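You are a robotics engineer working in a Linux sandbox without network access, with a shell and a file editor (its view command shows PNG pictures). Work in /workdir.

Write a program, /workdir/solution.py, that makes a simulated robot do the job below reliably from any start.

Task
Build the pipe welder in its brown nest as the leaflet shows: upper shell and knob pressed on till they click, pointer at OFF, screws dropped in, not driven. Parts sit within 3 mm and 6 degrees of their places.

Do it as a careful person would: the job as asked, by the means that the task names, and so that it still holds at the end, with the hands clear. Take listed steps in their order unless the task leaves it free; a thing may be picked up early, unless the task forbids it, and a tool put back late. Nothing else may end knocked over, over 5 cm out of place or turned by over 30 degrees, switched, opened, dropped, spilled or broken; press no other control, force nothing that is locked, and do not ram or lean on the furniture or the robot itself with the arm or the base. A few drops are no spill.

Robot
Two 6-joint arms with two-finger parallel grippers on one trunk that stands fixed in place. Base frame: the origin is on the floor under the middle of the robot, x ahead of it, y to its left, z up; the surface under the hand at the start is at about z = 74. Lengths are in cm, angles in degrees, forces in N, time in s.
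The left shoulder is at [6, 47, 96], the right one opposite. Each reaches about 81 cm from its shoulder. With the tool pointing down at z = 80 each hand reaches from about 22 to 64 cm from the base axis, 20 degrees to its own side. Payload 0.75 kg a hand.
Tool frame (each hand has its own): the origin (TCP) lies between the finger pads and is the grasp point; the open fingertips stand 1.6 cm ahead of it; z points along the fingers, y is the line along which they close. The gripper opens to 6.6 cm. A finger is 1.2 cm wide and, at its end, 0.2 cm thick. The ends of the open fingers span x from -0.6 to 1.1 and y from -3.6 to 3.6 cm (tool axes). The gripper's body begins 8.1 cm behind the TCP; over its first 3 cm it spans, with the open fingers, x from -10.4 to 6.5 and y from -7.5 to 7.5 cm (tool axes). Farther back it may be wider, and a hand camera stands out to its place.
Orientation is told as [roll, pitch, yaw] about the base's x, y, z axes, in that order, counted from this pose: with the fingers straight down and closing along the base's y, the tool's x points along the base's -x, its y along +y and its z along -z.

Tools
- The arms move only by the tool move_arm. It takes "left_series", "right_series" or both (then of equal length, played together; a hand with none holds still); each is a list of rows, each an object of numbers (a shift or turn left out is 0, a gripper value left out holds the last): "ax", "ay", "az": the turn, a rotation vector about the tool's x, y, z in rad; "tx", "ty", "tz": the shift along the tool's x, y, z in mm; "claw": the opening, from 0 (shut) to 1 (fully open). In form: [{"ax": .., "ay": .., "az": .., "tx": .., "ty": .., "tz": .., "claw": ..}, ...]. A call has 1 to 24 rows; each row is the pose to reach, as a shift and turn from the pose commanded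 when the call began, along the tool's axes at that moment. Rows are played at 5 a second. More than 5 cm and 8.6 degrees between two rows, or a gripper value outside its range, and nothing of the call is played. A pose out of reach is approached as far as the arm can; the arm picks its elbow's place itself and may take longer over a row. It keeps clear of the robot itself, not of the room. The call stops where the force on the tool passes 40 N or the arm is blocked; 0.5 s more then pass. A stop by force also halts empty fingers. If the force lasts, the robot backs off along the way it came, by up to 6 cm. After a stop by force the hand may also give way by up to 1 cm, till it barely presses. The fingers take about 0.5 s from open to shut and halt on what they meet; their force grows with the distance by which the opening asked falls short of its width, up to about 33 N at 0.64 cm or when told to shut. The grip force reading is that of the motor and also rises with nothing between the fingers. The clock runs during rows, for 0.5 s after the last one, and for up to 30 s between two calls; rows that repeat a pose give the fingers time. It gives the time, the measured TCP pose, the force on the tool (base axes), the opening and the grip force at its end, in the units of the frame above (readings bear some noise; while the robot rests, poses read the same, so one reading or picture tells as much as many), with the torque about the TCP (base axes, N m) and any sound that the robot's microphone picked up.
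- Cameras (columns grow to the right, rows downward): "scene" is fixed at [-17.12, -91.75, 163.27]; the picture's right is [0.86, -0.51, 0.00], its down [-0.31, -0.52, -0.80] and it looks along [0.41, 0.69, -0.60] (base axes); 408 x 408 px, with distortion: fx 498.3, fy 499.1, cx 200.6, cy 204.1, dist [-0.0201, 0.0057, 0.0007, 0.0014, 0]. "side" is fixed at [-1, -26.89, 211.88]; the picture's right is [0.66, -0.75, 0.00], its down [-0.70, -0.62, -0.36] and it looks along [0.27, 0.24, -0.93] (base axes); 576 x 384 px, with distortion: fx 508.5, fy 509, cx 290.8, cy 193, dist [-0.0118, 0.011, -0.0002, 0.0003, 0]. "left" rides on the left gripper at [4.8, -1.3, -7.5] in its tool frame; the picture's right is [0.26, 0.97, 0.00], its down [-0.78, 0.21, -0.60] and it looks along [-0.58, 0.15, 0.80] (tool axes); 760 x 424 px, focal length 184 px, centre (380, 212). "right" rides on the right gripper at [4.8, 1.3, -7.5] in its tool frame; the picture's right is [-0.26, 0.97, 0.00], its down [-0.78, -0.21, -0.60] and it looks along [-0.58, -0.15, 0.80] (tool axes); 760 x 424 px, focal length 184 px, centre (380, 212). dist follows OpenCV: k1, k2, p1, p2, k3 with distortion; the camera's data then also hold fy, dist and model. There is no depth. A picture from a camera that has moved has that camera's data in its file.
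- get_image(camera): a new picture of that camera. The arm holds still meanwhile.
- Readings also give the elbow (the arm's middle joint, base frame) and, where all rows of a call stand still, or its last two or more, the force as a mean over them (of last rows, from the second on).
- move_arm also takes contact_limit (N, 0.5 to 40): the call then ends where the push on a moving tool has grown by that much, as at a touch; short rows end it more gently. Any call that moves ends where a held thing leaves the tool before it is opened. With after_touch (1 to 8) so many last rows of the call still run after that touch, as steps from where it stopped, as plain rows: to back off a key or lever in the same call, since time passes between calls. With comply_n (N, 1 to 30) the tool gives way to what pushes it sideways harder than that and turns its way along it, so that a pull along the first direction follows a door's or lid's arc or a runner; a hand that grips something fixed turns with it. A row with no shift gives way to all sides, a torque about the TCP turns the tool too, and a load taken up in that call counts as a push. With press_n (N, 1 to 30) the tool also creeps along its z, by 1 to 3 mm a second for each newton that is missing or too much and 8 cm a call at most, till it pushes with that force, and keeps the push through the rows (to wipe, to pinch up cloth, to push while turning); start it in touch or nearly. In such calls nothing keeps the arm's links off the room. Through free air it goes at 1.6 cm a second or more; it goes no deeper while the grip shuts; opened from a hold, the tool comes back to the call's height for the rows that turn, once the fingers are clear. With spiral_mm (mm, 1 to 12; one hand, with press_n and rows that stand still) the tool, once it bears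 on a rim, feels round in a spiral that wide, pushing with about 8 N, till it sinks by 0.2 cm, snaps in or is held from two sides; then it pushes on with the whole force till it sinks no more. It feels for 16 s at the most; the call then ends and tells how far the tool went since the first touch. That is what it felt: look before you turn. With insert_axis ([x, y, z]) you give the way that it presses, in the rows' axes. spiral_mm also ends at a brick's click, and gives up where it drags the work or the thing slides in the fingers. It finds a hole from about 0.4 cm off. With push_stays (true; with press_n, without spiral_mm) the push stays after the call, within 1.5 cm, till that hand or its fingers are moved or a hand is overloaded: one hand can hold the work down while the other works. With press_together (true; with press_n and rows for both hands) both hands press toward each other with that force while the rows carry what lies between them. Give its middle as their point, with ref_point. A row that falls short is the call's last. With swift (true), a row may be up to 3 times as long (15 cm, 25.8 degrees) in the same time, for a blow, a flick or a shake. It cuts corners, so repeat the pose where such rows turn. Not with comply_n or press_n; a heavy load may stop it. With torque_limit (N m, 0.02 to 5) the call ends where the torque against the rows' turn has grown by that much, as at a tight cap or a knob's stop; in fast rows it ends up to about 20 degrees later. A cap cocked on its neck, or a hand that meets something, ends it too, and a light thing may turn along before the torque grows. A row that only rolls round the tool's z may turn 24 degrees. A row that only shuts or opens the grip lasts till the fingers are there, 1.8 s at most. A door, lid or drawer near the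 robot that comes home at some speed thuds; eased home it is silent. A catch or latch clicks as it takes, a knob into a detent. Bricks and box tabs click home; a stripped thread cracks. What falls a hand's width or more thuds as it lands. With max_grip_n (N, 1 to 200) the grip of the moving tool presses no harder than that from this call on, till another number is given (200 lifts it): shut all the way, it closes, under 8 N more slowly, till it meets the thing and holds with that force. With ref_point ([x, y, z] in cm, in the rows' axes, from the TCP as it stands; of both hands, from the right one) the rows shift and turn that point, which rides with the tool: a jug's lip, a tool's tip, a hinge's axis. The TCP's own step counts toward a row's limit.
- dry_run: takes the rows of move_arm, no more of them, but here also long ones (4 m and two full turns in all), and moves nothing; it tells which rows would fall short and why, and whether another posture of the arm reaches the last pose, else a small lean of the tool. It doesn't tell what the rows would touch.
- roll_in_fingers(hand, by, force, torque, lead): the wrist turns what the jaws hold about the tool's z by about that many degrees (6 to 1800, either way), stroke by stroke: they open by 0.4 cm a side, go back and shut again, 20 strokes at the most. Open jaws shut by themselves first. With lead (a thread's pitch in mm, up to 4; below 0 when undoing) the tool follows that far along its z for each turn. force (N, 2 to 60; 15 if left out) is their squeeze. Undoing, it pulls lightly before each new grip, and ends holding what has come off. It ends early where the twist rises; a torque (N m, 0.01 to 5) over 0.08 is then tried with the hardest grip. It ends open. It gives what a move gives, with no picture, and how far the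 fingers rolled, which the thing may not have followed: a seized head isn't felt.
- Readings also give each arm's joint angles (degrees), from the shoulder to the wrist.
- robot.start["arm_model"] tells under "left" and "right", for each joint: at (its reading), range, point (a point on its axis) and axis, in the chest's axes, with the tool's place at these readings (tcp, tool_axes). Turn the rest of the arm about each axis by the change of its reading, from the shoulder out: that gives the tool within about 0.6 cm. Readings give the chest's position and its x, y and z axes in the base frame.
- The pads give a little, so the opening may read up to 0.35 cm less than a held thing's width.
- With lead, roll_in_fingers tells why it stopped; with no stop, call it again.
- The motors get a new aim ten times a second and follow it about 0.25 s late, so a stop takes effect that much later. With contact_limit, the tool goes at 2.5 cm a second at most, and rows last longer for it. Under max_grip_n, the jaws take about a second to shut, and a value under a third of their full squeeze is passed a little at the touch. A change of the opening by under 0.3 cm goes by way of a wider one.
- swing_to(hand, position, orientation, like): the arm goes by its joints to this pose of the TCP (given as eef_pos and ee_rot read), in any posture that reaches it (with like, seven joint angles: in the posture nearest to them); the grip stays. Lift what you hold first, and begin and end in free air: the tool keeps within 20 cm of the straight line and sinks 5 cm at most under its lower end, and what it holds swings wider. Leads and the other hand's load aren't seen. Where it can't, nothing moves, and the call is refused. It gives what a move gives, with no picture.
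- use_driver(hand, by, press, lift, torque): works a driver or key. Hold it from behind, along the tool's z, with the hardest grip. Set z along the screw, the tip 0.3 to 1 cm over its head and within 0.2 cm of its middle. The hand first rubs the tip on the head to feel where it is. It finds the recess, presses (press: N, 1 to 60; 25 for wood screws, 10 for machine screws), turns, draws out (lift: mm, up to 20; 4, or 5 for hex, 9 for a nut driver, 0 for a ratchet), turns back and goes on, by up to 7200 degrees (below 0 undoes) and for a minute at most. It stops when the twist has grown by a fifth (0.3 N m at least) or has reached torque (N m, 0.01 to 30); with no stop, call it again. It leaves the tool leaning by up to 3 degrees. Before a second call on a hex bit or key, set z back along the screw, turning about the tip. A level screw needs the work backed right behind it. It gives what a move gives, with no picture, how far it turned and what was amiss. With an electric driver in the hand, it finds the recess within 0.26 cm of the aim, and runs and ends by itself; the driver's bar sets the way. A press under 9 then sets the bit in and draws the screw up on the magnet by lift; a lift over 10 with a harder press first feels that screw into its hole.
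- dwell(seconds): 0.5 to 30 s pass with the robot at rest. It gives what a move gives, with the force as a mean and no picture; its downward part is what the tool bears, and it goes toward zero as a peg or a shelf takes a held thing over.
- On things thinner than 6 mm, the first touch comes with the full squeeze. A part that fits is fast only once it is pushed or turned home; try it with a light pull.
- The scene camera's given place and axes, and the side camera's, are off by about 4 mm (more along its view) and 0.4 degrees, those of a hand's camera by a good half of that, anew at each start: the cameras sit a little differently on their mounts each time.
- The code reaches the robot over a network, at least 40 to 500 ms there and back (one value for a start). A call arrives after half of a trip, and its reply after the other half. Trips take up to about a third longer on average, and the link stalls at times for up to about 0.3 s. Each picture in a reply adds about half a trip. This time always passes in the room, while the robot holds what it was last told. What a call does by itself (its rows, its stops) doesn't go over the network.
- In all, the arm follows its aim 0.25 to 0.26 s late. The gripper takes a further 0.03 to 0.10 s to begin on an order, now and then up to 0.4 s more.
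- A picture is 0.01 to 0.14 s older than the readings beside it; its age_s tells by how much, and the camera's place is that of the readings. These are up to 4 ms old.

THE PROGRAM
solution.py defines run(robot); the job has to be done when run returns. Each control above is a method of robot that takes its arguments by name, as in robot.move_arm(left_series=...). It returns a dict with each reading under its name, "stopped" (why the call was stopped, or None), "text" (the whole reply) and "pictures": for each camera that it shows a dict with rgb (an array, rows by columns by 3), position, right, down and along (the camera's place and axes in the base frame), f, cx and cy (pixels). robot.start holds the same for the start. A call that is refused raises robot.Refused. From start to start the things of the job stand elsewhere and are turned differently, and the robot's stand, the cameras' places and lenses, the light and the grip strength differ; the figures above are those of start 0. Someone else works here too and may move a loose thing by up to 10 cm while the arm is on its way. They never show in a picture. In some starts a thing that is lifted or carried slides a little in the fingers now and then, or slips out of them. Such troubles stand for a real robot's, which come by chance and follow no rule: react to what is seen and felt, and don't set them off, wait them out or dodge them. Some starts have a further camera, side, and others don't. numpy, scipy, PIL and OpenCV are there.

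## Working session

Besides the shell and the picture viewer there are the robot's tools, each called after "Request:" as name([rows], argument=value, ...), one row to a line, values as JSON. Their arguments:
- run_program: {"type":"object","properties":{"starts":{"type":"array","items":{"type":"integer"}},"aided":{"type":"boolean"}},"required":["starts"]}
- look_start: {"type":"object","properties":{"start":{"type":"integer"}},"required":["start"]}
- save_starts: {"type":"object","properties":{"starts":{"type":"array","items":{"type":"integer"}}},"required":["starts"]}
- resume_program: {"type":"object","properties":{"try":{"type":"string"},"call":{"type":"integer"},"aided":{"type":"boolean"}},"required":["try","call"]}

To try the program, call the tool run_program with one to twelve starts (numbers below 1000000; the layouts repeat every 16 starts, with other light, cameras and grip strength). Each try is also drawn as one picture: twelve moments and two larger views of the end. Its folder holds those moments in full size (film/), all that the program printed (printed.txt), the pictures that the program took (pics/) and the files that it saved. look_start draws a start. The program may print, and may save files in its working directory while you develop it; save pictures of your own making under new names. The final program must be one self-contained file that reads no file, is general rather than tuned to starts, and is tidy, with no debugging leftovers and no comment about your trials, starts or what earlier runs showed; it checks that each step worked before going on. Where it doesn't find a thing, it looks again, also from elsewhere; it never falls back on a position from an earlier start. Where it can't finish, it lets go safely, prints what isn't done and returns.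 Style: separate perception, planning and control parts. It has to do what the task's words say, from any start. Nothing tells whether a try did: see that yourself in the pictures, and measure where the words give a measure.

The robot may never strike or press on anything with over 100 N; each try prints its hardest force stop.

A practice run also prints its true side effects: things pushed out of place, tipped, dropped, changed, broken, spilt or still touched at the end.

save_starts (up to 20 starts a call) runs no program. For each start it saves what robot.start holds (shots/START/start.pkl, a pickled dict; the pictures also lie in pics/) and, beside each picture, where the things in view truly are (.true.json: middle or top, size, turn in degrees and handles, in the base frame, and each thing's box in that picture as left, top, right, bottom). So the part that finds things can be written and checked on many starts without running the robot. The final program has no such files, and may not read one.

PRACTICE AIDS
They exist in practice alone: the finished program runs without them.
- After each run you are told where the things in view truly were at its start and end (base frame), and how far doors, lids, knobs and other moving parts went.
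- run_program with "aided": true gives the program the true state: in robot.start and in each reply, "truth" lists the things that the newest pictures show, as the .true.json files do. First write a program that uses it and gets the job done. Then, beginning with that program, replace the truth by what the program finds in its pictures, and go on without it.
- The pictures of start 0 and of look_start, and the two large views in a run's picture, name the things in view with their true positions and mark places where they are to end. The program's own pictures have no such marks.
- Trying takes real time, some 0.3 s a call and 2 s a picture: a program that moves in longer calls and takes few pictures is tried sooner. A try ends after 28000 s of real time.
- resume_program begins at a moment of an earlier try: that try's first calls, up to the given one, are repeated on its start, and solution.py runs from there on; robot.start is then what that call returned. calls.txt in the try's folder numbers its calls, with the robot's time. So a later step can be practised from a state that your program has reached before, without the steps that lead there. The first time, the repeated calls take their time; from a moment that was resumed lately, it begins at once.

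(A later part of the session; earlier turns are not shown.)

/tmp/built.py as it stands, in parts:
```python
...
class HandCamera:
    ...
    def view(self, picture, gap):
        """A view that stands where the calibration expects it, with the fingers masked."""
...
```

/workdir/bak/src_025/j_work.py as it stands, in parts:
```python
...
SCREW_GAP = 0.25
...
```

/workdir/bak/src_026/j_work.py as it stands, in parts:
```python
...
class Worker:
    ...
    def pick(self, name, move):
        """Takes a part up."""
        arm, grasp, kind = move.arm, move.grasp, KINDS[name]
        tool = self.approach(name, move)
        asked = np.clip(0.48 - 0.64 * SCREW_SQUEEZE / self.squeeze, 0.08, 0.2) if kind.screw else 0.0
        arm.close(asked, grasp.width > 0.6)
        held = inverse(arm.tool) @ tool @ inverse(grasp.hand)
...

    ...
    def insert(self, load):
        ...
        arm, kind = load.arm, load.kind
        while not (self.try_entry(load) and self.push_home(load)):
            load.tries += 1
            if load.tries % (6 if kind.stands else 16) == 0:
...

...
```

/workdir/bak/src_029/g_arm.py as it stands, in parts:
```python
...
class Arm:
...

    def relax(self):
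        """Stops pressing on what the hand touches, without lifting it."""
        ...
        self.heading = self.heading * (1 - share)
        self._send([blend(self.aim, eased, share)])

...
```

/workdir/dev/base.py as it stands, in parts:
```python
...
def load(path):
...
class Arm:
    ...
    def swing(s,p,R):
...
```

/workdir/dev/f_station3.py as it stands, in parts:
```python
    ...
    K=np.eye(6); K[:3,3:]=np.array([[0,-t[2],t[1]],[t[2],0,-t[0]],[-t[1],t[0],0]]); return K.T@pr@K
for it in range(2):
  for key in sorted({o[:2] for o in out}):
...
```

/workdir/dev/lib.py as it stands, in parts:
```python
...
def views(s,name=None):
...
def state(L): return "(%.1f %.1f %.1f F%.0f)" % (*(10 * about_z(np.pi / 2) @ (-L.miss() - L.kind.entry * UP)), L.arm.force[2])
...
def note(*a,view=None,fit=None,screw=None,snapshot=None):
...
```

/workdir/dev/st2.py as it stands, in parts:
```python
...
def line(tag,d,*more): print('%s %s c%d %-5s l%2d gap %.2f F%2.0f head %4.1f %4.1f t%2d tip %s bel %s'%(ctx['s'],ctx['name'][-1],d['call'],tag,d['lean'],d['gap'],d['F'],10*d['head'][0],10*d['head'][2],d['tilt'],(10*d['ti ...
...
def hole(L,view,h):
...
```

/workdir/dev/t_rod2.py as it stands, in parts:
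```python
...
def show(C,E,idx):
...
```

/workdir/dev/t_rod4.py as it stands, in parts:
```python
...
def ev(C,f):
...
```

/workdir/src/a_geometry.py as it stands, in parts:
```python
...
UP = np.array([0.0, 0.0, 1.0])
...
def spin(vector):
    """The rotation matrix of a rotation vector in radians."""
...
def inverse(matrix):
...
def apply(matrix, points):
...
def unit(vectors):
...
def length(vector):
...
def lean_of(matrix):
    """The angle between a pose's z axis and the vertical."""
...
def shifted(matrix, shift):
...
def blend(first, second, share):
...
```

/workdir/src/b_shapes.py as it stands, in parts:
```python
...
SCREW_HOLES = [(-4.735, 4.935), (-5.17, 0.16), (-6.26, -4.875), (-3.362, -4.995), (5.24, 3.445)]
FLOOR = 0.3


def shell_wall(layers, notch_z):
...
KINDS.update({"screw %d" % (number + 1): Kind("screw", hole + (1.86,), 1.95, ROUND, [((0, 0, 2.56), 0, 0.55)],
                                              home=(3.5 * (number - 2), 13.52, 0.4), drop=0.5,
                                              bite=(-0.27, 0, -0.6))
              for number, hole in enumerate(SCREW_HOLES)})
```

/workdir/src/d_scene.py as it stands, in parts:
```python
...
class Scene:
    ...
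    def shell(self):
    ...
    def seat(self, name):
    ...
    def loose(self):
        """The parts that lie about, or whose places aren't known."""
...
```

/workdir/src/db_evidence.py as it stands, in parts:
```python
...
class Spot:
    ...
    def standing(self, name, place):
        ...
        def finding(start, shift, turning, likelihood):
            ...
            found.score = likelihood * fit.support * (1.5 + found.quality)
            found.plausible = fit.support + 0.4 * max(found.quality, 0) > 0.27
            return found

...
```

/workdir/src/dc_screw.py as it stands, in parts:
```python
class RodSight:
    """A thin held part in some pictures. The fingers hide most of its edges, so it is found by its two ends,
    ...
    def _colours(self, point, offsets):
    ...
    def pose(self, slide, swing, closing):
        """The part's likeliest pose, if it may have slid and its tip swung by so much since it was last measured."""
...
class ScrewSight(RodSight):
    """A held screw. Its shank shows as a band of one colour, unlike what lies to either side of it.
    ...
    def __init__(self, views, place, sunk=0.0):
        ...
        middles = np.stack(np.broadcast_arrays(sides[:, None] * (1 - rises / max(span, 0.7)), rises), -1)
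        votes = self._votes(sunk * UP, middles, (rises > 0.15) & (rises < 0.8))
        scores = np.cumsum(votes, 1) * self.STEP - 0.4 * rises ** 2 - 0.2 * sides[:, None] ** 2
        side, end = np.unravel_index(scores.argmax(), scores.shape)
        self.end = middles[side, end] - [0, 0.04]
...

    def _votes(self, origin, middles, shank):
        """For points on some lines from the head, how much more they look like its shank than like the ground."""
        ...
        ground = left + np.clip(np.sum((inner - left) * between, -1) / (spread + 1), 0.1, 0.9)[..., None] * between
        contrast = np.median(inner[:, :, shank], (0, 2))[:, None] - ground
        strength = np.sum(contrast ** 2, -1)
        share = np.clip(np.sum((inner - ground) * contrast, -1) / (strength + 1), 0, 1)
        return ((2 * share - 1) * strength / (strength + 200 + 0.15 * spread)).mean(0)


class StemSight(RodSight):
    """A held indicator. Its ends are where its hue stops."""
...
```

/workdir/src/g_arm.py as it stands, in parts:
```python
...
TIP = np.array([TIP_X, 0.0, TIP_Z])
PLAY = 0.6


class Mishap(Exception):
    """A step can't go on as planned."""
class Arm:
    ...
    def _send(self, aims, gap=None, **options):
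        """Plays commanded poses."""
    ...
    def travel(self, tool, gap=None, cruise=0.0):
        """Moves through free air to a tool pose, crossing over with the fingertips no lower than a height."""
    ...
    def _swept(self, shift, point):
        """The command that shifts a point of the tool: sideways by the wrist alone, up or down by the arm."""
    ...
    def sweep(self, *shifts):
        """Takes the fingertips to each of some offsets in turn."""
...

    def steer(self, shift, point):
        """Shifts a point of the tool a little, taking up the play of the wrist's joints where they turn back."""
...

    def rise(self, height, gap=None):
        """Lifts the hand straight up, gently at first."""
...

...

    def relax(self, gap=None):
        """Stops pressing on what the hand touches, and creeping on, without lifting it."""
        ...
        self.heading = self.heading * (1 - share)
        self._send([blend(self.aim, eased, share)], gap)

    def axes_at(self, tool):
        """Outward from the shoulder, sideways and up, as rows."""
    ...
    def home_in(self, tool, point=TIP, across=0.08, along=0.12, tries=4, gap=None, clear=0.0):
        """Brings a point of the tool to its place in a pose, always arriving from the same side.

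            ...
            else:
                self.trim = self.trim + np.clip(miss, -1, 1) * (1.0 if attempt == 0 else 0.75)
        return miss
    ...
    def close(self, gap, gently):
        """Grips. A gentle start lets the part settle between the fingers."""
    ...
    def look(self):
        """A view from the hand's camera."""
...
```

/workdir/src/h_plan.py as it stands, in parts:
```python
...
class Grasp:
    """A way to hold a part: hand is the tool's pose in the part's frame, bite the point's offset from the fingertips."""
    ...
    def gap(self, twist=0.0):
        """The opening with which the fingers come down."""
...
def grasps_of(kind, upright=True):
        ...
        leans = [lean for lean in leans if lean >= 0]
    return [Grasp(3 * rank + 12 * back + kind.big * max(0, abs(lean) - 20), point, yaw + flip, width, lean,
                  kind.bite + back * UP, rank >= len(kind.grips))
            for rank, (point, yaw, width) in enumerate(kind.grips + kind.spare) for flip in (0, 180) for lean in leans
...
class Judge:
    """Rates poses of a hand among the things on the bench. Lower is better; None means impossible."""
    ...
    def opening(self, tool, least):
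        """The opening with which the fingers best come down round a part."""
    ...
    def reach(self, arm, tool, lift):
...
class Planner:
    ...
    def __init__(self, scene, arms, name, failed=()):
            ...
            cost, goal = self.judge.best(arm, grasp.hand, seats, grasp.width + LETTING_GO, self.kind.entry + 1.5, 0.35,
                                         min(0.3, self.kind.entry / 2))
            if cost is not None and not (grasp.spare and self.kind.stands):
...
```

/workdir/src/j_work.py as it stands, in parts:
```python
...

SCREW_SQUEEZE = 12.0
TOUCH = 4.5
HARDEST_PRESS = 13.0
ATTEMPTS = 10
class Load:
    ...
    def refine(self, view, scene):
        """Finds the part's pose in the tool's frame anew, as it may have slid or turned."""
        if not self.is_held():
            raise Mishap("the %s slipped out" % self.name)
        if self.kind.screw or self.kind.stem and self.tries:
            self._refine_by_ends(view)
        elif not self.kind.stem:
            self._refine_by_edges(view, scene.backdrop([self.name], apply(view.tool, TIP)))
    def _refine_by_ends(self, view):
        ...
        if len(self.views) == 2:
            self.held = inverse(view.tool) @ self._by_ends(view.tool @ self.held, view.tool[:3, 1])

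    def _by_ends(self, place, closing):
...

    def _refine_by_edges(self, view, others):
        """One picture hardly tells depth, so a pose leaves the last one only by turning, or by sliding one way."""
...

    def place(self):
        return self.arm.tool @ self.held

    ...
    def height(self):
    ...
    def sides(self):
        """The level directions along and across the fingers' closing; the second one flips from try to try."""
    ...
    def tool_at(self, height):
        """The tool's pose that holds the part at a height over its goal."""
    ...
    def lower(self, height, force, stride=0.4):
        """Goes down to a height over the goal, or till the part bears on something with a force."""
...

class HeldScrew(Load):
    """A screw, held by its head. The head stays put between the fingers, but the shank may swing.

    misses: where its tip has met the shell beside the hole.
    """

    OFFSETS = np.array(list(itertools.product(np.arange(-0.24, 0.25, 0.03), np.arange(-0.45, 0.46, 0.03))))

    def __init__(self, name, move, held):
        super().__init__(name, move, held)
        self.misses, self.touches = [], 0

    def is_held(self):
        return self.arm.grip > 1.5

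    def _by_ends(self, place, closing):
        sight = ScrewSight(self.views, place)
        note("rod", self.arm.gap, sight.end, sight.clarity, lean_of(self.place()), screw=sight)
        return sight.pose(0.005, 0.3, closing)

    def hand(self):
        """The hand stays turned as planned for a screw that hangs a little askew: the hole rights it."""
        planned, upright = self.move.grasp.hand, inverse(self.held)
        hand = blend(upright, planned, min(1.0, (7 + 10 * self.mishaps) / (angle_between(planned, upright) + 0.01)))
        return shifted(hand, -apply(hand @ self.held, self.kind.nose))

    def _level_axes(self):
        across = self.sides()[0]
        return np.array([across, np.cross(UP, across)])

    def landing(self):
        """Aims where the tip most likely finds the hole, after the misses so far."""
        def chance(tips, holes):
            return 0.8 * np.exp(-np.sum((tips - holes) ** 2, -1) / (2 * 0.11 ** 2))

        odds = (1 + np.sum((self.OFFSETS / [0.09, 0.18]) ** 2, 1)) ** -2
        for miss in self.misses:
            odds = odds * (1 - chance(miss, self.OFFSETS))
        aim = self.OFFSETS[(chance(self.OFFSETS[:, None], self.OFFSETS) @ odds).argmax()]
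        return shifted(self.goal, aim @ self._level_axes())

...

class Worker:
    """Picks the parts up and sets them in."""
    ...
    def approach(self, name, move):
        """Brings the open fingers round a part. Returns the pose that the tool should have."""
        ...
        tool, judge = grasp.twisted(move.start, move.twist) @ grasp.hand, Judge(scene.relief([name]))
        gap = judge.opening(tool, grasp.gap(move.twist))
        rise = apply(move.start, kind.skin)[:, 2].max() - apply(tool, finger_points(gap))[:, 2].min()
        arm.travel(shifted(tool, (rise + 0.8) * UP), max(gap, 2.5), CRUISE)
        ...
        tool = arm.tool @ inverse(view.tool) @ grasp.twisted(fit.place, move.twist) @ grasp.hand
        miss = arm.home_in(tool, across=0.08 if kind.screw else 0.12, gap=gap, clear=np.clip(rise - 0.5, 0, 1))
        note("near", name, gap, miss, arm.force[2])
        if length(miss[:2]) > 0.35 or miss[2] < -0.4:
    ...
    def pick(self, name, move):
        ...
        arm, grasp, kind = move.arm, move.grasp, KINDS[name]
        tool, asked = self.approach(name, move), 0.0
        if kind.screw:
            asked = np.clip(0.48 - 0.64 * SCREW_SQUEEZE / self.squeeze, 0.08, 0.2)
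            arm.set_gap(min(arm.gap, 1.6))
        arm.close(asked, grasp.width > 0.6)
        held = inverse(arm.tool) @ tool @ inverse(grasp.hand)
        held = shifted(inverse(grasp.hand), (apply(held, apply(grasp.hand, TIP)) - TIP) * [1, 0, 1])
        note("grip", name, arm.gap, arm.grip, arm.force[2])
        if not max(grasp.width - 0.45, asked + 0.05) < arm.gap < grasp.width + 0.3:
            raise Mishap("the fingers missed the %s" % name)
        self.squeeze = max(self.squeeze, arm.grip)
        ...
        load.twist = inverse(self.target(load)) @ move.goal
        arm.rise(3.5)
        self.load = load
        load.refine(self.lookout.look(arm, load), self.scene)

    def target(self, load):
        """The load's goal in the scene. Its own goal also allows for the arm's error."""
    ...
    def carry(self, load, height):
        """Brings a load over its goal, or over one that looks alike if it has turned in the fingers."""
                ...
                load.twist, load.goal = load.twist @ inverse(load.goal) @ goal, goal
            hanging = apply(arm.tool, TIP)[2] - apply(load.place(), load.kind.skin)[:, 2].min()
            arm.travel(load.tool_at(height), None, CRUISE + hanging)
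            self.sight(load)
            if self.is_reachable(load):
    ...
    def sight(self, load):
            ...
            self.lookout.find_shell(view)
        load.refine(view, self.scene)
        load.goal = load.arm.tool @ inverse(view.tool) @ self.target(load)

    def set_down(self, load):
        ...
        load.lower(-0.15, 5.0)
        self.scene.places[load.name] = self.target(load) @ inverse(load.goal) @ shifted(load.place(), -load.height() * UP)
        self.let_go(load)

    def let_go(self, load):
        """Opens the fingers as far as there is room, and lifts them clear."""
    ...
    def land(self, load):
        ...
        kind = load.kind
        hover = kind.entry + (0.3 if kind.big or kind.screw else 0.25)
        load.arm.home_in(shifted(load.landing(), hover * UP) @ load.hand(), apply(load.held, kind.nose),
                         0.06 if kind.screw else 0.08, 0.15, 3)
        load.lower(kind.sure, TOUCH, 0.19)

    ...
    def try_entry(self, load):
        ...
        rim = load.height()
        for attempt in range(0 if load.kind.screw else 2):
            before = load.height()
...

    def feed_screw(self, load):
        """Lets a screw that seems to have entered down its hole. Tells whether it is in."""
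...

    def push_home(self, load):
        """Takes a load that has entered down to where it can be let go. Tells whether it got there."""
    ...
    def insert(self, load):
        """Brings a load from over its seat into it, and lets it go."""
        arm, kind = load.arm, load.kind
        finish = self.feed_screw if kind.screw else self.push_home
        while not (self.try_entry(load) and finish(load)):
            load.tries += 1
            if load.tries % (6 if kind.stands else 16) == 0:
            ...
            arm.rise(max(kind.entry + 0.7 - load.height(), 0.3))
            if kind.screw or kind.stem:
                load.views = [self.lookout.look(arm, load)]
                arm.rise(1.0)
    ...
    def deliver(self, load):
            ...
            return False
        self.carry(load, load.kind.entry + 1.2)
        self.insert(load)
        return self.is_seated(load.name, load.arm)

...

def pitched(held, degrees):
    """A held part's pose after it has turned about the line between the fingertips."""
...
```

View /workdir/v/a.png

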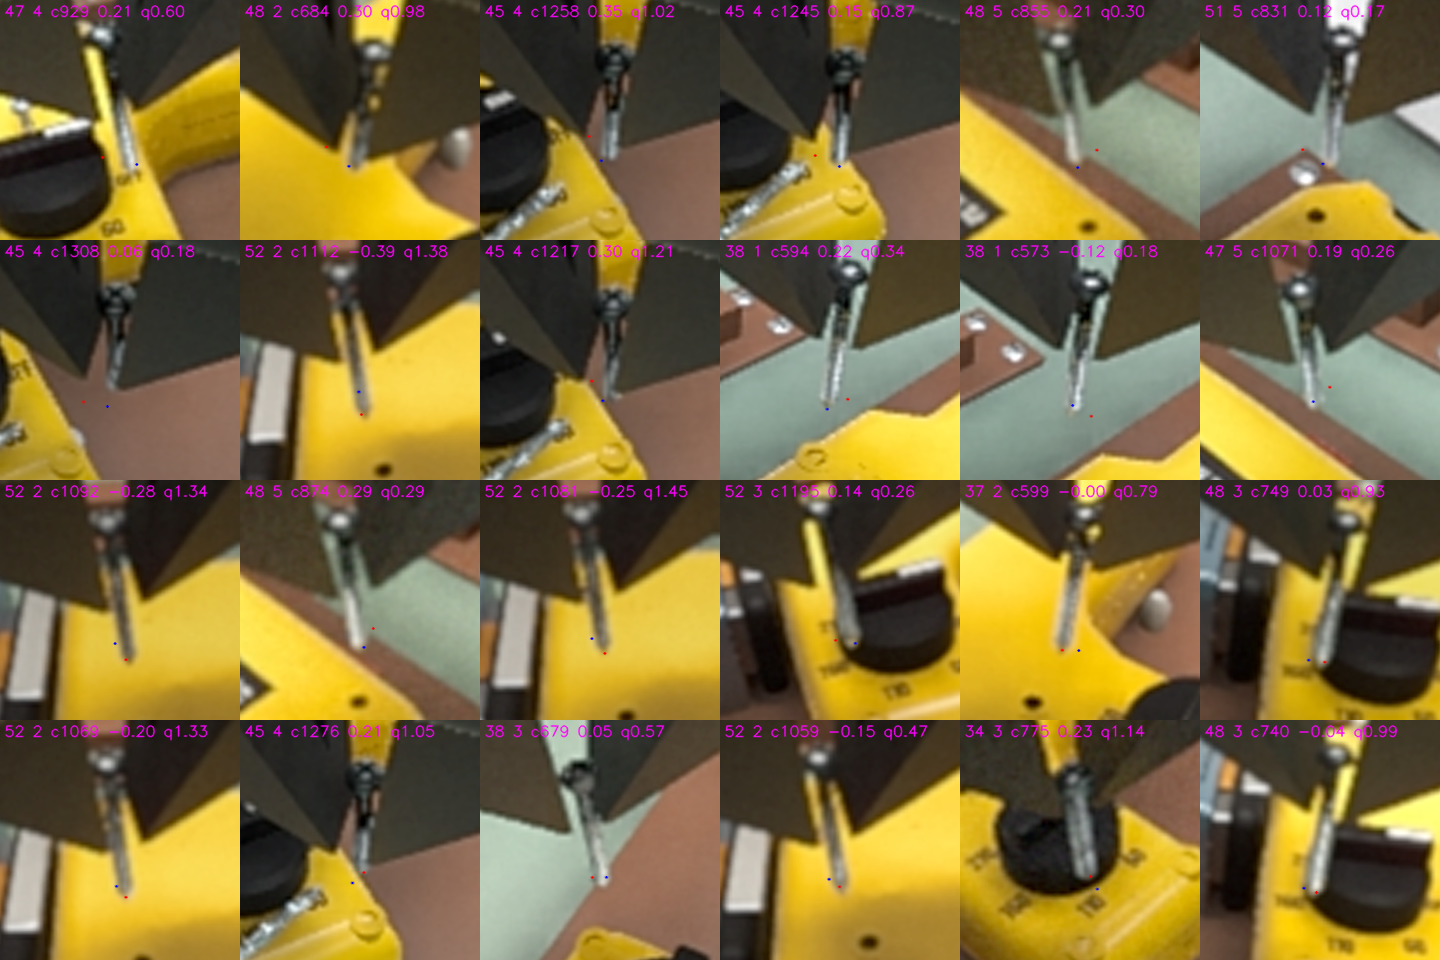

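```bash
cd /workdir; python - <<'E'
p='src/dc_screw.py'; s=open(p).read()
s=s.replace('''        votes = self._votes(sunk * UP, middles, (rises > 0.15) & (rises < 0.8))
        scores = np.cumsum(votes, 1) * self.STEP - 0.4 * rises ** 2 - 0.2 * sides[:, None] ** 2
''','''        votes = self._votes(sunk * UP, middles, (rises > 0.15) & (rises < 0.8))
        scores = np.cumsum(votes, 1) * self.STEP - 0.4 * rises ** 2 - 1.0 * sides[:, None] ** 2
''')
s=s.replace('''        contrast = np.median(inner[:, :, shank], (0, 2))[:, None] - ground
''','''        own = np.median(inner[:, :, shank], (0, 2))[:, None]
        contrast = own - ground
''')
s=s.replace('''        return ((2 * share - 1) * strength / (strength + 200 + 0.15 * spread)).mean(0)
''','''        grey = np.interp(np.linalg.norm(own[..., 1:], axis=-1) / (own[..., 0] + 5), (GLO, GHI), (1, 0))
        return ((2 * share * grey - 1) * strength / (strength + 200 + 0.15 * spread)).mean(0)
''')
open(p,'w').write(s)
E
cd dev; cat > t_rod5.py <<'E'
from t_rod4 import *
import lib
def yellow(c):
    S=c[3]; o=c[5]+np.array([[.35,.2],[-.35,.2],[.3,-.2],[-.3,-.2],[0,-.35]]); rgb=S._colours(np.zeros(3),o)
    return ((rgb[...,2]<.5*rgb[...,1])&(rgb[...,0]>120)).all(1)
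def cur1(S): Z=ScrewSight(S.views[-1:],S.place); return Z.end,Z.clarity
D=[c for c in C if 13<=c[2]['lean']<36 and c[2]['tilt']<15]; Y=[c for c in D if yellow(c)[-1]]; N=[c for c in D if not yellow(c)[-1]]
L=[c for c in C if c[2]['lean']<13 and c[2]['tilt']<15]
for g in ((9,10),(1.5,3),(1.0,2.2),(.7,1.5)):
    lib.GLO,lib.GHI=g; print(g)
    for n,X,f in (('Y1',Y,cur1),('N2',N,cur),('low',L,cur)): print('  ',n,ev(X,f)[1])
lib.GLO,lib.GHI=1.5,3
E,_=ev(Y,cur1); show(Y,E,np.argsort(-np.hypot(E[:,0],E[:,1]-np.median(E[:,1])))[:24])
E
python t_rod5.py
```

```text
(9, 10)
   Y1 n 47 med -0.009 mad 0.055  >.12: 4  >.2: 3  across med 0.005 mad 0.098 >.15: 3 >.25: 0
   N2 n 190 med 0.011 mad 0.061  >.12: 19  >.2: 8  across med -0.048 mad 0.109 >.15: 30 >.25: 10
   low n 139 med -0.018 mad 0.066  >.12: 29  >.2: 14  across med -0.021 mad 0.136 >.15: 34 >.25: 12
(1.5, 3)
   Y1 n 47 med -0.009 mad 0.055  >.12: 4  >.2: 3  across med 0.005 mad 0.098 >.15: 3 >.25: 0
   N2 n 190 med 0.011 mad 0.061  >.12: 18  >.2: 8  across med -0.048 mad 0.107 >.15: 29 >.25: 9
   low n 139 med -0.018 mad 0.064  >.12: 27  >.2: 13  across med -0.029 mad 0.128 >.15: 28 >.25: 6
(1.0, 2.2)
   Y1 n 47 med -0.009 mad 0.055  >.12: 4  >.2: 2  across med 0.005 mad 0.098 >.15: 2 >.25: 0
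   N2 n 190 med 0.011 mad 0.061  >.12: 17  >.2: 6  across med -0.049 mad 0.107 >.15: 27 >.25: 8
   low n 139 med -0.017 mad 0.069  >.12: 27  >.2: 14  across med -0.019 mad 0.115 >.15: 22 >.25: 4
(0.7, 1.5)
   Y1 n 47 med -0.000 mad 0.049  >.12: 3  >.2: 2  across med 0.005 mad 0.094 >.15: 2 >.25: 0
   N2 n 190 med 0.011 mad 0.060  >.12: 16  >.2: 6  across med -0.051 mad 0.105 >.15: 27 >.25: 7
   low n 139 med -0.018 mad 0.070  >.12: 28  >.2: 14  across med -0.014 mad 0.118 >.15: 21 >.25: 3
```

View /workdir/v/a.png

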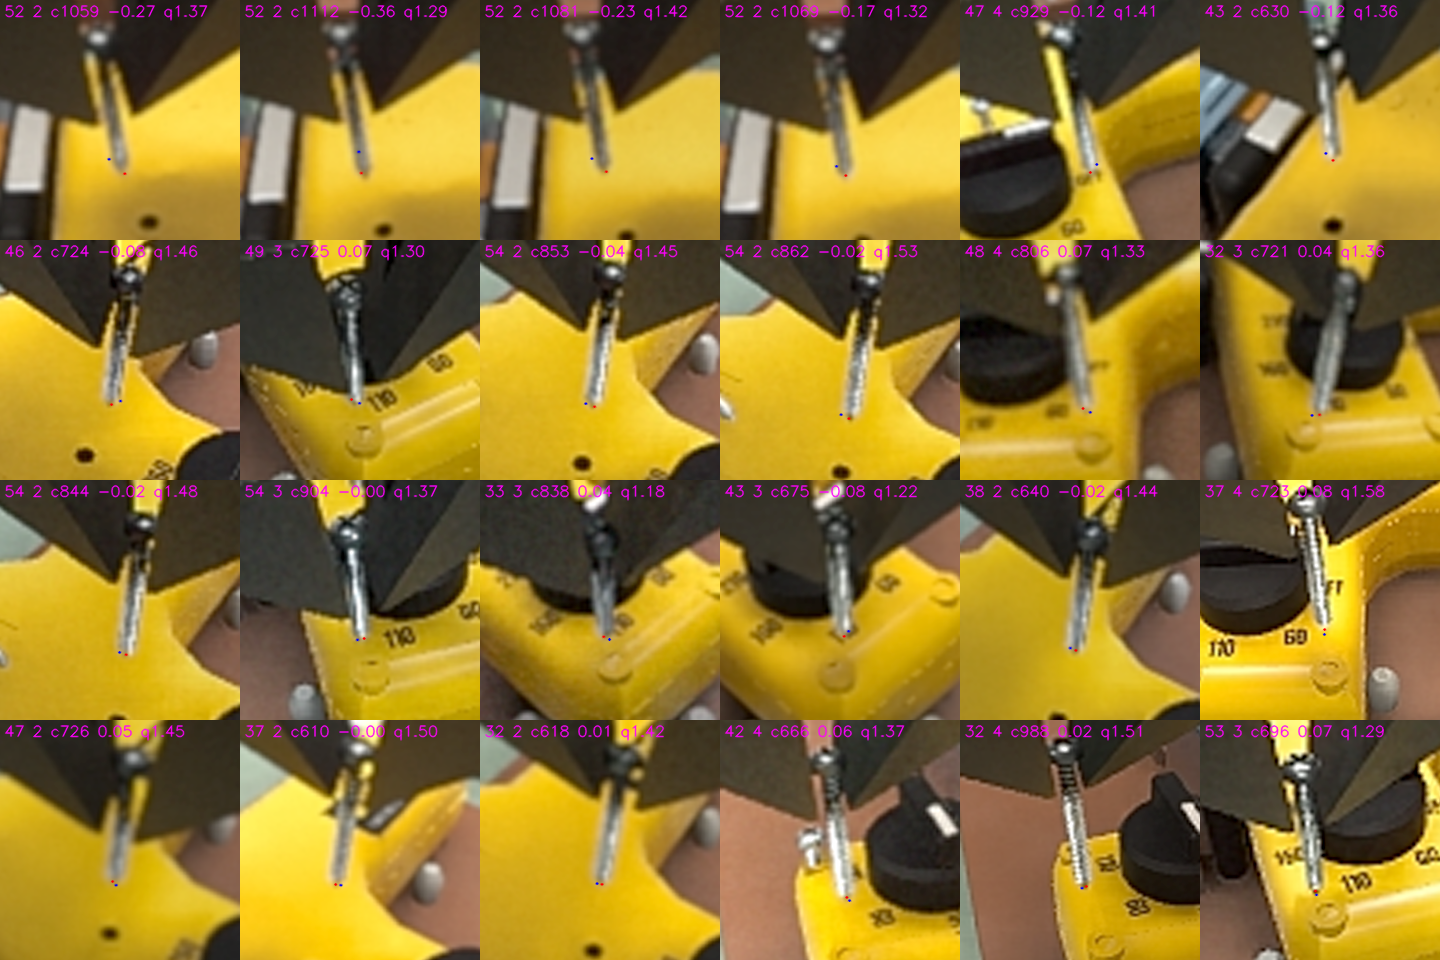

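```bash
cd /workdir; python - <<'E'
def edit(p,*pairs):
    s=open(p).read()
    for a,b in pairs:
        assert s.count(a)==1,(p,a[:60],s.count(a))
        s=s.replace(a,b)
    open(p,'w').write(s)
def between(p,a,b):
    s=open(p).read(); i=s.index(a); return s[i:s.index(b,i)]
edit('src/dc_screw.py',('(GLO, GHI)','(0.8, 1.8)'))
edit('src/b_shapes.py',('''drop=0.5,
                                              bite=(-0.27, 0, -0.6))''','''drop=0.7,
                                              bite=(-0.25, 0, -0.55))'''),
 ('FLOOR = 0.3\n','FLOOR = 0.3\nPLAIN_TOP = (-3.8, 2.7, 3.8)\n'))
edit('src/db_evidence.py',('''            found.plausible = fit.support + 0.4 * max(found.quality, 0) > 0.27
''','''            found.plausible = fit.support + 0.4 * max(found.quality, 0) > 0.27 and not (
                kind.screw and found.quality < -0.1)
'''))
g='src/g_arm.py'
edit(g,('PLAY = 0.6\n',''),
 (between(g,'    def steer(','    def rise('),'''    def lead(self, point, goal, stride, force=np.inf, loose=0.0):
        """Takes a point of the tool straight up or down to a goal in short steps, steering it back onto that line.

        It stops at a force from below, and isn't steered over the last stretch, as long as loose.
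        Returns where the point last was without that force.
        """
        free, waits = apply(self.tool, point), 0
        sign = np.sign(goal[2] - free[2])
        for step in range(16):
            miss = goal - apply(self.tool, point)
            if self.force[2] > force or sign * miss[2] < 0.06:
                break
            free, steered = goal - miss, sign * miss[2] - loose
            aside = miss * [1, 1, 0] * (steered > 0)
            if length(aside) > (0.09 if steered < 0.25 else 0.22) and waits < 4:
                waits += 1
            else:
                aside = aside + sign * (stride * UP - 0.04 * self.axes_at(self.tool)[0] * (steered > 0))
            self._send([self._swept(aside, point)])
        return free

'''),
 ('def relax(self, gap=None):','def relax(self):'),('self._send([blend(self.aim, eased, share)], gap)','self._send([blend(self.aim, eased, share)])'),
 ('np.clip(miss, -1, 1) * (1.0 if attempt == 0 else 0.75)','np.clip(miss, -1, 1) / (1 + 0.55 * attempt)'))
h='src/h_plan.py'
edit(h,('''    return [Grasp(3 * rank + 12 * back + kind.big * max(0, abs(lean) - 20), point, yaw + flip, width, lean,
                  kind.bite + back * UP, rank >= len(kind.grips))''','''    return [Grasp(3 * rank + 12 * back + kind.big * max(0, abs(lean) - 20) + 30 * (kind.screw and lean < 16),
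                  point, yaw + flip, width, lean, kind.bite + back * UP, rank >= len(kind.grips))'''),
 ('''min(0.3, self.kind.entry / 2))''','''self.kind.drop if self.kind.screw else min(0.3, self.kind.entry / 2))'''))
j='src/j_work.py'
edit(j,('''        if not self.is_held():
            raise Mishap("the %s slipped out" % self.name)
        if self.kind.screw or self.kind.stem and self.tries:
            self._refine_by_ends(view)
''','''        self.check_hold()
        if self.kind.stem and self.tries:
            self._refine_by_ends(view)
'''),
 (between(j,'            self.held = inverse(view.tool) @ self._by_ends(','    def _refine_by_edges'),'''            sight = StemSight(self.views, view.tool @ self.held, self.kind)
            note("rod", self.arm.gap, sight.head, sight.end, sight.end_noise, screw=sight)
            self.held = inverse(view.tool) @ sight.pose(0.06, 0.2, view.tool[:3, 1])

'''),
 ('''    def place(self):
        return self.arm.tool''','''    def check_hold(self):
        if not self.is_held():
            raise Mishap("the %s slipped out" % self.name)

    def hanging(self):
        """How far the part reaches below the fingertips."""
        return apply(self.arm.tool, TIP)[2] - apply(self.place(), self.kind.skin)[:, 2].min()

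    def place(self):
        return self.arm.tool'''),
 (between(j,'class HeldScrew','class Worker'),'''class HeldScrew(Load):
    """A screw, held by its head. The head stays put between the fingers, but the shank may swing.

    misses: where its tip has met the shell, counted from the hole.
    """

    OFFSETS = np.array(list(itertools.product(np.arange(-0.24, 0.25, 0.03), np.arange(-0.45, 0.46, 0.03))))

    def __init__(self, name, move, held):
        super().__init__(name, move, held)
        self.misses, self.touches = [], 0

    def is_held(self):
        return self.arm.grip > 1.5

    def refine(self, view, scene):
        self.check_hold()
        sight = ScrewSight([view], view.tool @ self.held)
        self.held = inverse(view.tool) @ sight.pose(0.005, 0.3, view.tool[:3, 1])
        note("rod", self.arm.gap, sight.end, sight.clarity, lean_of(self.place()), screw=sight)

    def hand(self):
        """The hand stays turned as planned, even if the screw hangs askew."""
        planned = self.move.grasp.hand
        return shifted(planned, -apply(planned @ self.held, self.kind.nose))

    def head(self):
        return apply(self.place(), RodSight.HEAD)

    def ray(self, tool):
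        """The way in which the camera sees the tip with the tool in a pose, scaled to fall by one."""
        ray = tool[:3, :3] @ (self.held[:3, 3] - self.arm.camera.mount[:3, 3])
        return ray / -ray[2]

    def draw_out(self):
        """Lifts the screw out of its hole in the rack without canting it."""
        head = self.head()
        self.arm.rise(0.4)
        self.arm.lead(apply(self.held, RodSight.HEAD), head + 1.3 * UP, 0.35)

    def landing(self):
        """Aims where the tip most likely finds the hole, after the misses so far."""
        def chance(tips, holes):
            return 0.8 * np.exp(-np.sum((tips - holes) ** 2, -1) / (2 * 0.11 ** 2))

        axes = np.array([self.sides()[0], np.cross(UP, self.sides()[0])])
        odds = (1 + np.sum((self.OFFSETS / [0.09, 0.16]) ** 2, 1)) ** -2
        for miss in self.misses:
            odds = odds * (1 - chance(axes @ miss, self.OFFSETS))
        return shifted(self.goal, self.OFFSETS[(chance(self.OFFSETS[:, None], self.OFFSETS) @ odds).argmax()] @ axes)

    def entered(self):
        return self.height() < self.kind.entry - 0.4

    def come_down(self):
        """Lowers the tip into the hole, or onto the shell beside it. Returns where it arrived."""
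        landing, tip = shifted(self.landing(), self.kind.entry * UP), self.held[:3, 3]
        self.arm.home_in(shifted(landing, 0.5 * UP) @ self.hand(), tip, 0.15, 0.2, 3)
        touch = self.arm.lead(tip, landing[:3, 3] - 0.55 * UP, 0.17, TOUCH, 0.62)
        return np.r_[touch[:2], self.place()[2, 3]]

    def missed(self, touch):
        """Notes a miss, and corrects how deep the screw sits by the height at which it met the shell."""
        self.misses.append(touch - self.goal[:3, 3])
        excess = self.height() - self.kind.entry + 0.07
        if abs(excess) > 0.35:
            return touch
        self.touches += 1
        depth = max(excess, -0.2) / (self.touches + 0.7)
        shift = depth * self.ray(self.arm.tool)
        self.held, self.misses = self.held @ pose(-depth * UP), [miss + shift for miss in self.misses]
        return touch + shift

    def stand_over(self, tip, slack):
        """Brings the head over a point at which the tip is caught, if it is farther from there than some slack."""
        offset = (tip - self.head()) * [1, 1, 0]
        if length(offset) > slack:
            offset = offset * min(1.0, 0.8 / length(offset))
            self.arm.sweep(offset / 2, offset + 0.04 * unit(offset), offset)
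        self.held = inverse(self.arm.tool) @ pointing(self.head(), tip)

    def is_in_hole(self, view, hole):
        """Whether a view shows the shank ending at a hole, and not going down past the shell."""
        head = apply(view.tool @ self.held, RodSight.HEAD)
        sight = ScrewSight([view], pointing(head, hole), RodSight.HEAD[2] - length(head - hole))
        note("hole", sight.end, sight.clarity, self.arm.gap, state(self), screw=sight)
        return sight.clarity > 0.3 and abs(sight.end[0]) < 0.25 and -0.32 < sight.end[1] < 0.2


'''),
 ('''        gap = judge.opening(tool, grasp.gap(move.twist))
''','''        gap = SCREW_GAP if kind.screw else judge.opening(tool, grasp.gap(move.twist))
'''),
 ('SCREW_SQUEEZE = 12.0\n','SCREW_SQUEEZE = 12.0\nSCREW_GAP = 1.6\n'),
 ('''        miss = arm.home_in(tool, across=0.08 if kind.screw else 0.12, gap=gap, clear=np.clip(rise - 0.5, 0, 1))
''','''        if kind.screw:
            arm.home_in(shifted(tool, 0.45 * UP), across=0.15, along=0.2, tries=3, gap=gap)
            arm.lead(TIP, apply(tool, TIP) + 0.04 * UP, 0.17, TOUCH + 1)
            arm.relax()
            miss = apply(tool, TIP) - apply(arm.tool, TIP)
        else:
            miss = arm.home_in(tool, across=0.12, gap=gap, clear=np.clip(rise - 0.5, 0, 1))
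'''),
 (between(j,'        tool, asked = self.approach(name, move), 0.0','        arm.close(asked'),'''        tool = self.approach(name, move)
        asked = np.clip(0.48 - 0.64 * SCREW_SQUEEZE / self.squeeze, 0.08, 0.2) if kind.screw else 0.0
'''),
 ('''        if not max(grasp.width - 0.45, asked + 0.05) < arm.gap < grasp.width + 0.3:
''','''        if not max(grasp.width - 0.45, 0.34 if kind.screw else 0.05) < arm.gap < grasp.width + 0.3:
'''),
 ('''        arm.rise(3.5)
        self.load = load
        load.refine(self.lookout.look(arm, load), self.scene)
''','''        if kind.screw:
            load.draw_out()
            load.check_hold()
            note("out", apply(arm.tool, TIP) - apply(tool, TIP), arm.force, arm.gap, arm.grip)
        arm.rise(2.0 if kind.screw else 3.5)
        self.load = load
        if not kind.screw:
            load.refine(self.lookout.look(arm, load), self.scene)
'''),
 ('''            hanging = apply(arm.tool, TIP)[2] - apply(load.place(), load.kind.skin)[:, 2].min()
            arm.travel(load.tool_at(height), None, CRUISE + hanging)
''','''            arm.travel(load.tool_at(height), None, CRUISE + load.hanging())
'''),
 ('''        load.refine(view, self.scene)
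        load.goal = load.arm.tool''','''        if not load.kind.screw:
            load.refine(view, self.scene)
        load.goal = load.arm.tool'''),
 ('''        hover = kind.entry + (0.3 if kind.big or kind.screw else 0.25)
        load.arm.home_in(shifted(load.landing(), hover * UP) @ load.hand(), apply(load.held, kind.nose),
                         0.06 if kind.screw else 0.08, 0.15, 3)
''','''        hover = kind.entry + (0.3 if kind.big else 0.25)
        load.arm.home_in(shifted(load.landing(), hover * UP) @ load.hand(), apply(load.held, kind.nose), 0.08, 0.15, 3)
'''),
 ('range(0 if load.kind.screw else 2)','range(2)'),
 (between(j,'    def feed_screw','    def push_home'),''),
 ('''        finish = self.feed_screw if kind.screw else self.push_home
        while not (self.try_entry(load) and finish(load)):
''','''        while not (self.try_entry(load) and self.push_home(load)):
'''),
 ('            if kind.screw or kind.stem:\n','            if kind.stem:\n'),
 ('''        self.scene.places[load.name] = self.target(load)
        self.let_go(load)

    def is_seated''','''
    def aim_screw(self, load):
        """Measures a screw against the plain top of the shell, then brings it over its hole and measures that."""
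        arm, plain = load.arm, apply(self.scene.shell(), PLAIN_TOP)
        tool = load.tool_at(CRUISE - load.goal[2, 3])
        shown = shifted(tool, plain - (CRUISE - plain[2]) * load.ray(tool) - apply(tool, load.held[:3, 3]))
        cruise = apply(tool, TIP)[2]
        arm.travel(shown if Judge(None).reach(arm, shown, 0) is not None else tool, None, cruise)
        load.refine(self.lookout.look(arm, load), self.scene)
        arm.travel(load.tool_at(load.kind.entry + 1.2), None, cruise)
        self.sight(load)

    def try_hole(self, load):
        """Lets a screw down at its hole, and checks by a look that it goes in. Tells whether it did."""
        kind, touch = load.kind, load.come_down()
        note("TRY", load.name, "IN" if load.entered() else "no", 10 * (touch - load.goal[:3, 3])[:2], state(load))
        if not load.entered():
            load.stand_over(load.missed(touch), 0.2)
            load.lower(kind.entry - 0.55, TOUCH, 0.2)
            note("stood", state(load), lean_of(load.place()))
        if not load.entered():
            return False
        if not load.is_in_hole(self.lookout.look(load.arm, load), apply(self.scene.seat(load.name), kind.entry * UP)):
            load.missed(touch)
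            return False
        load.stand_over(load.goal[:3, 3], 0.15)
        load.lower(kind.drop, 7.0)
        note("down", state(load))
        return load.height() < kind.entry - 0.75

    def drop_in(self, load):
        """Brings a screw into its hole, as deep as it can be let go."""
        self.aim_screw(load)
        while not self.try_hole(load):
            load.tries += 1
            if load.tries % 16 == 0:
                raise Mishap("the %s doesn't go in" % load.name)
            load.arm.rise(max(load.kind.entry + 0.7 - load.height(), 0.3))
            self.aim_screw(load)

    def is_seated'''),
 ('"""Brings a load from over its seat into it, and lets it go."""\n        arm, kind = load.arm, load.kind\n','"""Brings a load into its seat, as deep as it can be let go."""\n        arm, kind = load.arm, load.kind\n        self.carry(load, kind.entry + 1.2)\n'),
 ('''        self.carry(load, load.kind.entry + 1.2)
        self.insert(load)
        return self.is_seated''','''        (self.drop_in if load.kind.screw else self.insert)(load)
        self.scene.places[load.name] = self.target(load)
        self.let_go(load)
        return self.is_seated'''),
 ('''def pitched(held''','''def pointing(head, point):
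    """The pose of a screw with its head at one point and its shank toward another."""
    axis = unit(head - point)
    return pose(head, spin(unit(np.cross(UP, axis)) * np.arccos(min(axis[2], 1.0)))) @ pose(-RodSight.HEAD)


def pitched(held'''))
E
grep -n "^def unit" -A4 src/a_geometry.py; cat src/e_kinematics.py | sed -n 1,132p
```

```text
60:def unit(vectors):
61-    vectors = np.asarray(vectors, float)
62-    return vectors / np.maximum(np.linalg.norm(vectors, axis=-1, keepdims=True), 1e-12)
63-
64-
# ======================================================================================
# Control: the arms
# ======================================================================================

DOWN = np.diag([-1.0, 1.0, -1.0, 1.0])


def about_y(angle):
    c, s = np.cos(angle), np.sin(angle)
    return np.array([[c, 0, s], [0, 1, 0], [-s, 0, c]])


def about_z(angle):
    c, s = np.cos(angle), np.sin(angle)
    return np.array([[c, -s, 0], [s, c, 0], [0, 0, 1]])


class Chain:
    """An arm's kinematics. Joints, in degrees: waist, shoulder, elbow, forearm roll, wrist, spin."""

    MARGINS = np.array([5, 1.5, 5, 10, 4, 8])

    def __init__(self, model, chest):
        points = np.array(model["point"]) + np.round(chest)
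        self.shoulder = points[1]
        upper = points[3] - points[1]
        self.upper, self.fore = length(upper), length(points[5] - points[3])
        self.hand = length(np.array(model["tcp"]) + np.round(chest) - points[5])
        self.crook = np.arctan2(length(upper[:2]), upper[2]) - np.radians(model["at"][1])
        self.limits = np.array(model["range"])[[0, 1, 3, 4, 5, 6]]

    def frames(self, joints):
        """The tool's pose, and a point on and the direction of each joint's axis."""
        q = np.radians(joints)
        waist = about_z(q[0])
        elbow = self.shoulder + self.upper * (waist @ about_y(q[1] + self.crook))[:, 2]
        fore = waist @ about_y(q[1] + q[2])
        wrist = elbow + self.fore * fore[:, 2]
        rolled = fore @ about_z(q[3])
        tool = rolled @ about_y(q[4]) @ about_z(q[5])
        points = np.array([self.shoulder, self.shoulder, elbow, wrist, wrist, wrist])
        axes = np.array([UP, waist[:, 1], waist[:, 1], fore[:, 2], rolled[:, 1], tool[:, 2]])
        return pose(wrist + self.hand * tool[:, 2], tool), points, axes

    def forward(self, joints):
        return self.frames(joints)[0]

    def jacobian(self, joints):
        """The tool's shift (cm) and turn (rad) for one degree of each joint."""
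        tool, points, axes = self.frames(joints)
        return np.radians(np.vstack([np.cross(axes, tool[:3, 3] - points).T, axes.T]))

    def stretch(self, tool):
        """How much nearer than its full reach the wrist stays to the shoulder."""
        return self.upper + self.fore - length(tool[:3, 3] - self.hand * tool[:3, 2] - self.shoulder)

    def solve(self, tool):
        """The joints that give a pose; for a pose out of reach, those of the stretched arm."""
        wrist = tool[:3, 3] - self.hand * tool[:3, 2] - self.shoulder
        cosine = (wrist @ wrist - self.upper ** 2 - self.fore ** 2) / (2 * self.upper * self.fore)
        bend = np.arccos(np.clip(cosine, -1, 1))
        waist = np.arctan2(wrist[1], wrist[0])
        upper = np.arctan2(length(wrist[:2]), wrist[2]) - np.arctan2(
            self.fore * np.sin(bend), self.upper + self.fore * np.cos(bend))
        rest = (about_z(waist) @ about_y(upper + bend)).T @ tool[:3, :3]
        return np.degrees([waist, upper - self.crook, bend + self.crook, np.arctan2(rest[1, 2], rest[0, 2]),
                           np.arccos(np.clip(rest[2, 2], -1, 1)), np.arctan2(rest[2, 1], -rest[2, 0])])

    def reaches(self, tool, spare=0.8):
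        """Whether a pose lies well inside the arm's range."""
        joints = self.solve(tool)
        inside = (joints > self.limits[:, 0] + self.MARGINS).all() and (joints < self.limits[:, 1] - self.MARGINS).all()
        return bool(inside and self.stretch(tool) > spare and joints[4] > 15 and abs(joints[3]) < 100)

    def bearing(self, point):
        return float(np.degrees(np.arctan2(point[1] - self.shoulder[1], point[0] - self.shoulder[0])))


class Calibration:
    """Where a hand truly is for a reading of its motors, as learned from its pictures.

    The unknowns are six joint offsets, a shift and two tilts of the shoulder, and a shift of the fingers.
    """

    SPREAD = np.array([2.0, 0.4, 0.5, 2.5, 2.0, 3.5, 1.5, 1.5, 0.3, 0.1, 0.1, 0.06, 0.06, 0.08])
    SCATTER = np.linalg.inv(belief(0.03, 0.04))

    def __init__(self, chain):
        self.chain = chain
        self.forget()

    def forget(self):
        self.state, self.covariance = np.zeros(len(self.SPREAD)), np.diag(self.SPREAD ** 2)
        self.sightings = []

    def base(self):
        tilt = spin(np.radians(np.r_[self.state[9:11], 0]))
        return pose(self.chain.shoulder + self.state[6:9], tilt) @ pose(-self.chain.shoulder)

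    def tool(self, joints):
        return self.base() @ self.chain.forward(joints + self.state[:6]) @ pose(self.state[11:])

    def joints(self, tool):
        return self.chain.solve(inverse(self.base()) @ tool @ pose(-self.state[11:])) - self.state[:6]

    def effects(self, joints):
        """The tool's pose, and how each unknown nudges it."""
        tool = self.tool(joints)
        tilts = np.radians(np.c_[np.cross(np.eye(3)[:2], tool[:3, 3] - self.chain.shoulder), np.eye(3)[:2]]).T
        return tool, np.hstack([self.chain.jacobian(joints + self.state[:6]), np.eye(6)[:, :3], tilts,
                                np.eye(6)[:, :3] @ tool[:3, :3]])

    def doubt(self, joints):
        """The covariance of the tool's pose."""
        effects = self.effects(joints)[1]
        return effects @ self.covariance @ effects.T + self.SCATTER

    def learn(self, joints, tool, information):
        """Takes in a pose that a picture showed, and solves anew; sightings that disagree count less."""
        weight = np.linalg.inv(np.linalg.inv(information + 1e-6 * np.eye(6)) + self.SCATTER)
        self.sightings = self.sightings[:20] + self.sightings[20:][-19:] + [(joints, tool, weight)]
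        for attempt in range(3 if len(self.sightings) < 6 else 1):
            total = np.diag(self.SPREAD ** -2.0)
            pull = -total @ self.state
            for joints, seen, weight in self.sightings:
                expected, effects = self.effects(joints)
                miss = difference(expected, seen)
                trust = 1 if len(self.sightings) < 6 and attempt == 0 else 1 / (1 + miss @ weight @ miss / 40)
                total = total + trust * effects.T @ weight @ effects
                pull = pull + trust * effects.T @ weight @ miss
            self.covariance = np.linalg.inv(total)
            self.state = self.state + self.covariance @ pull
```

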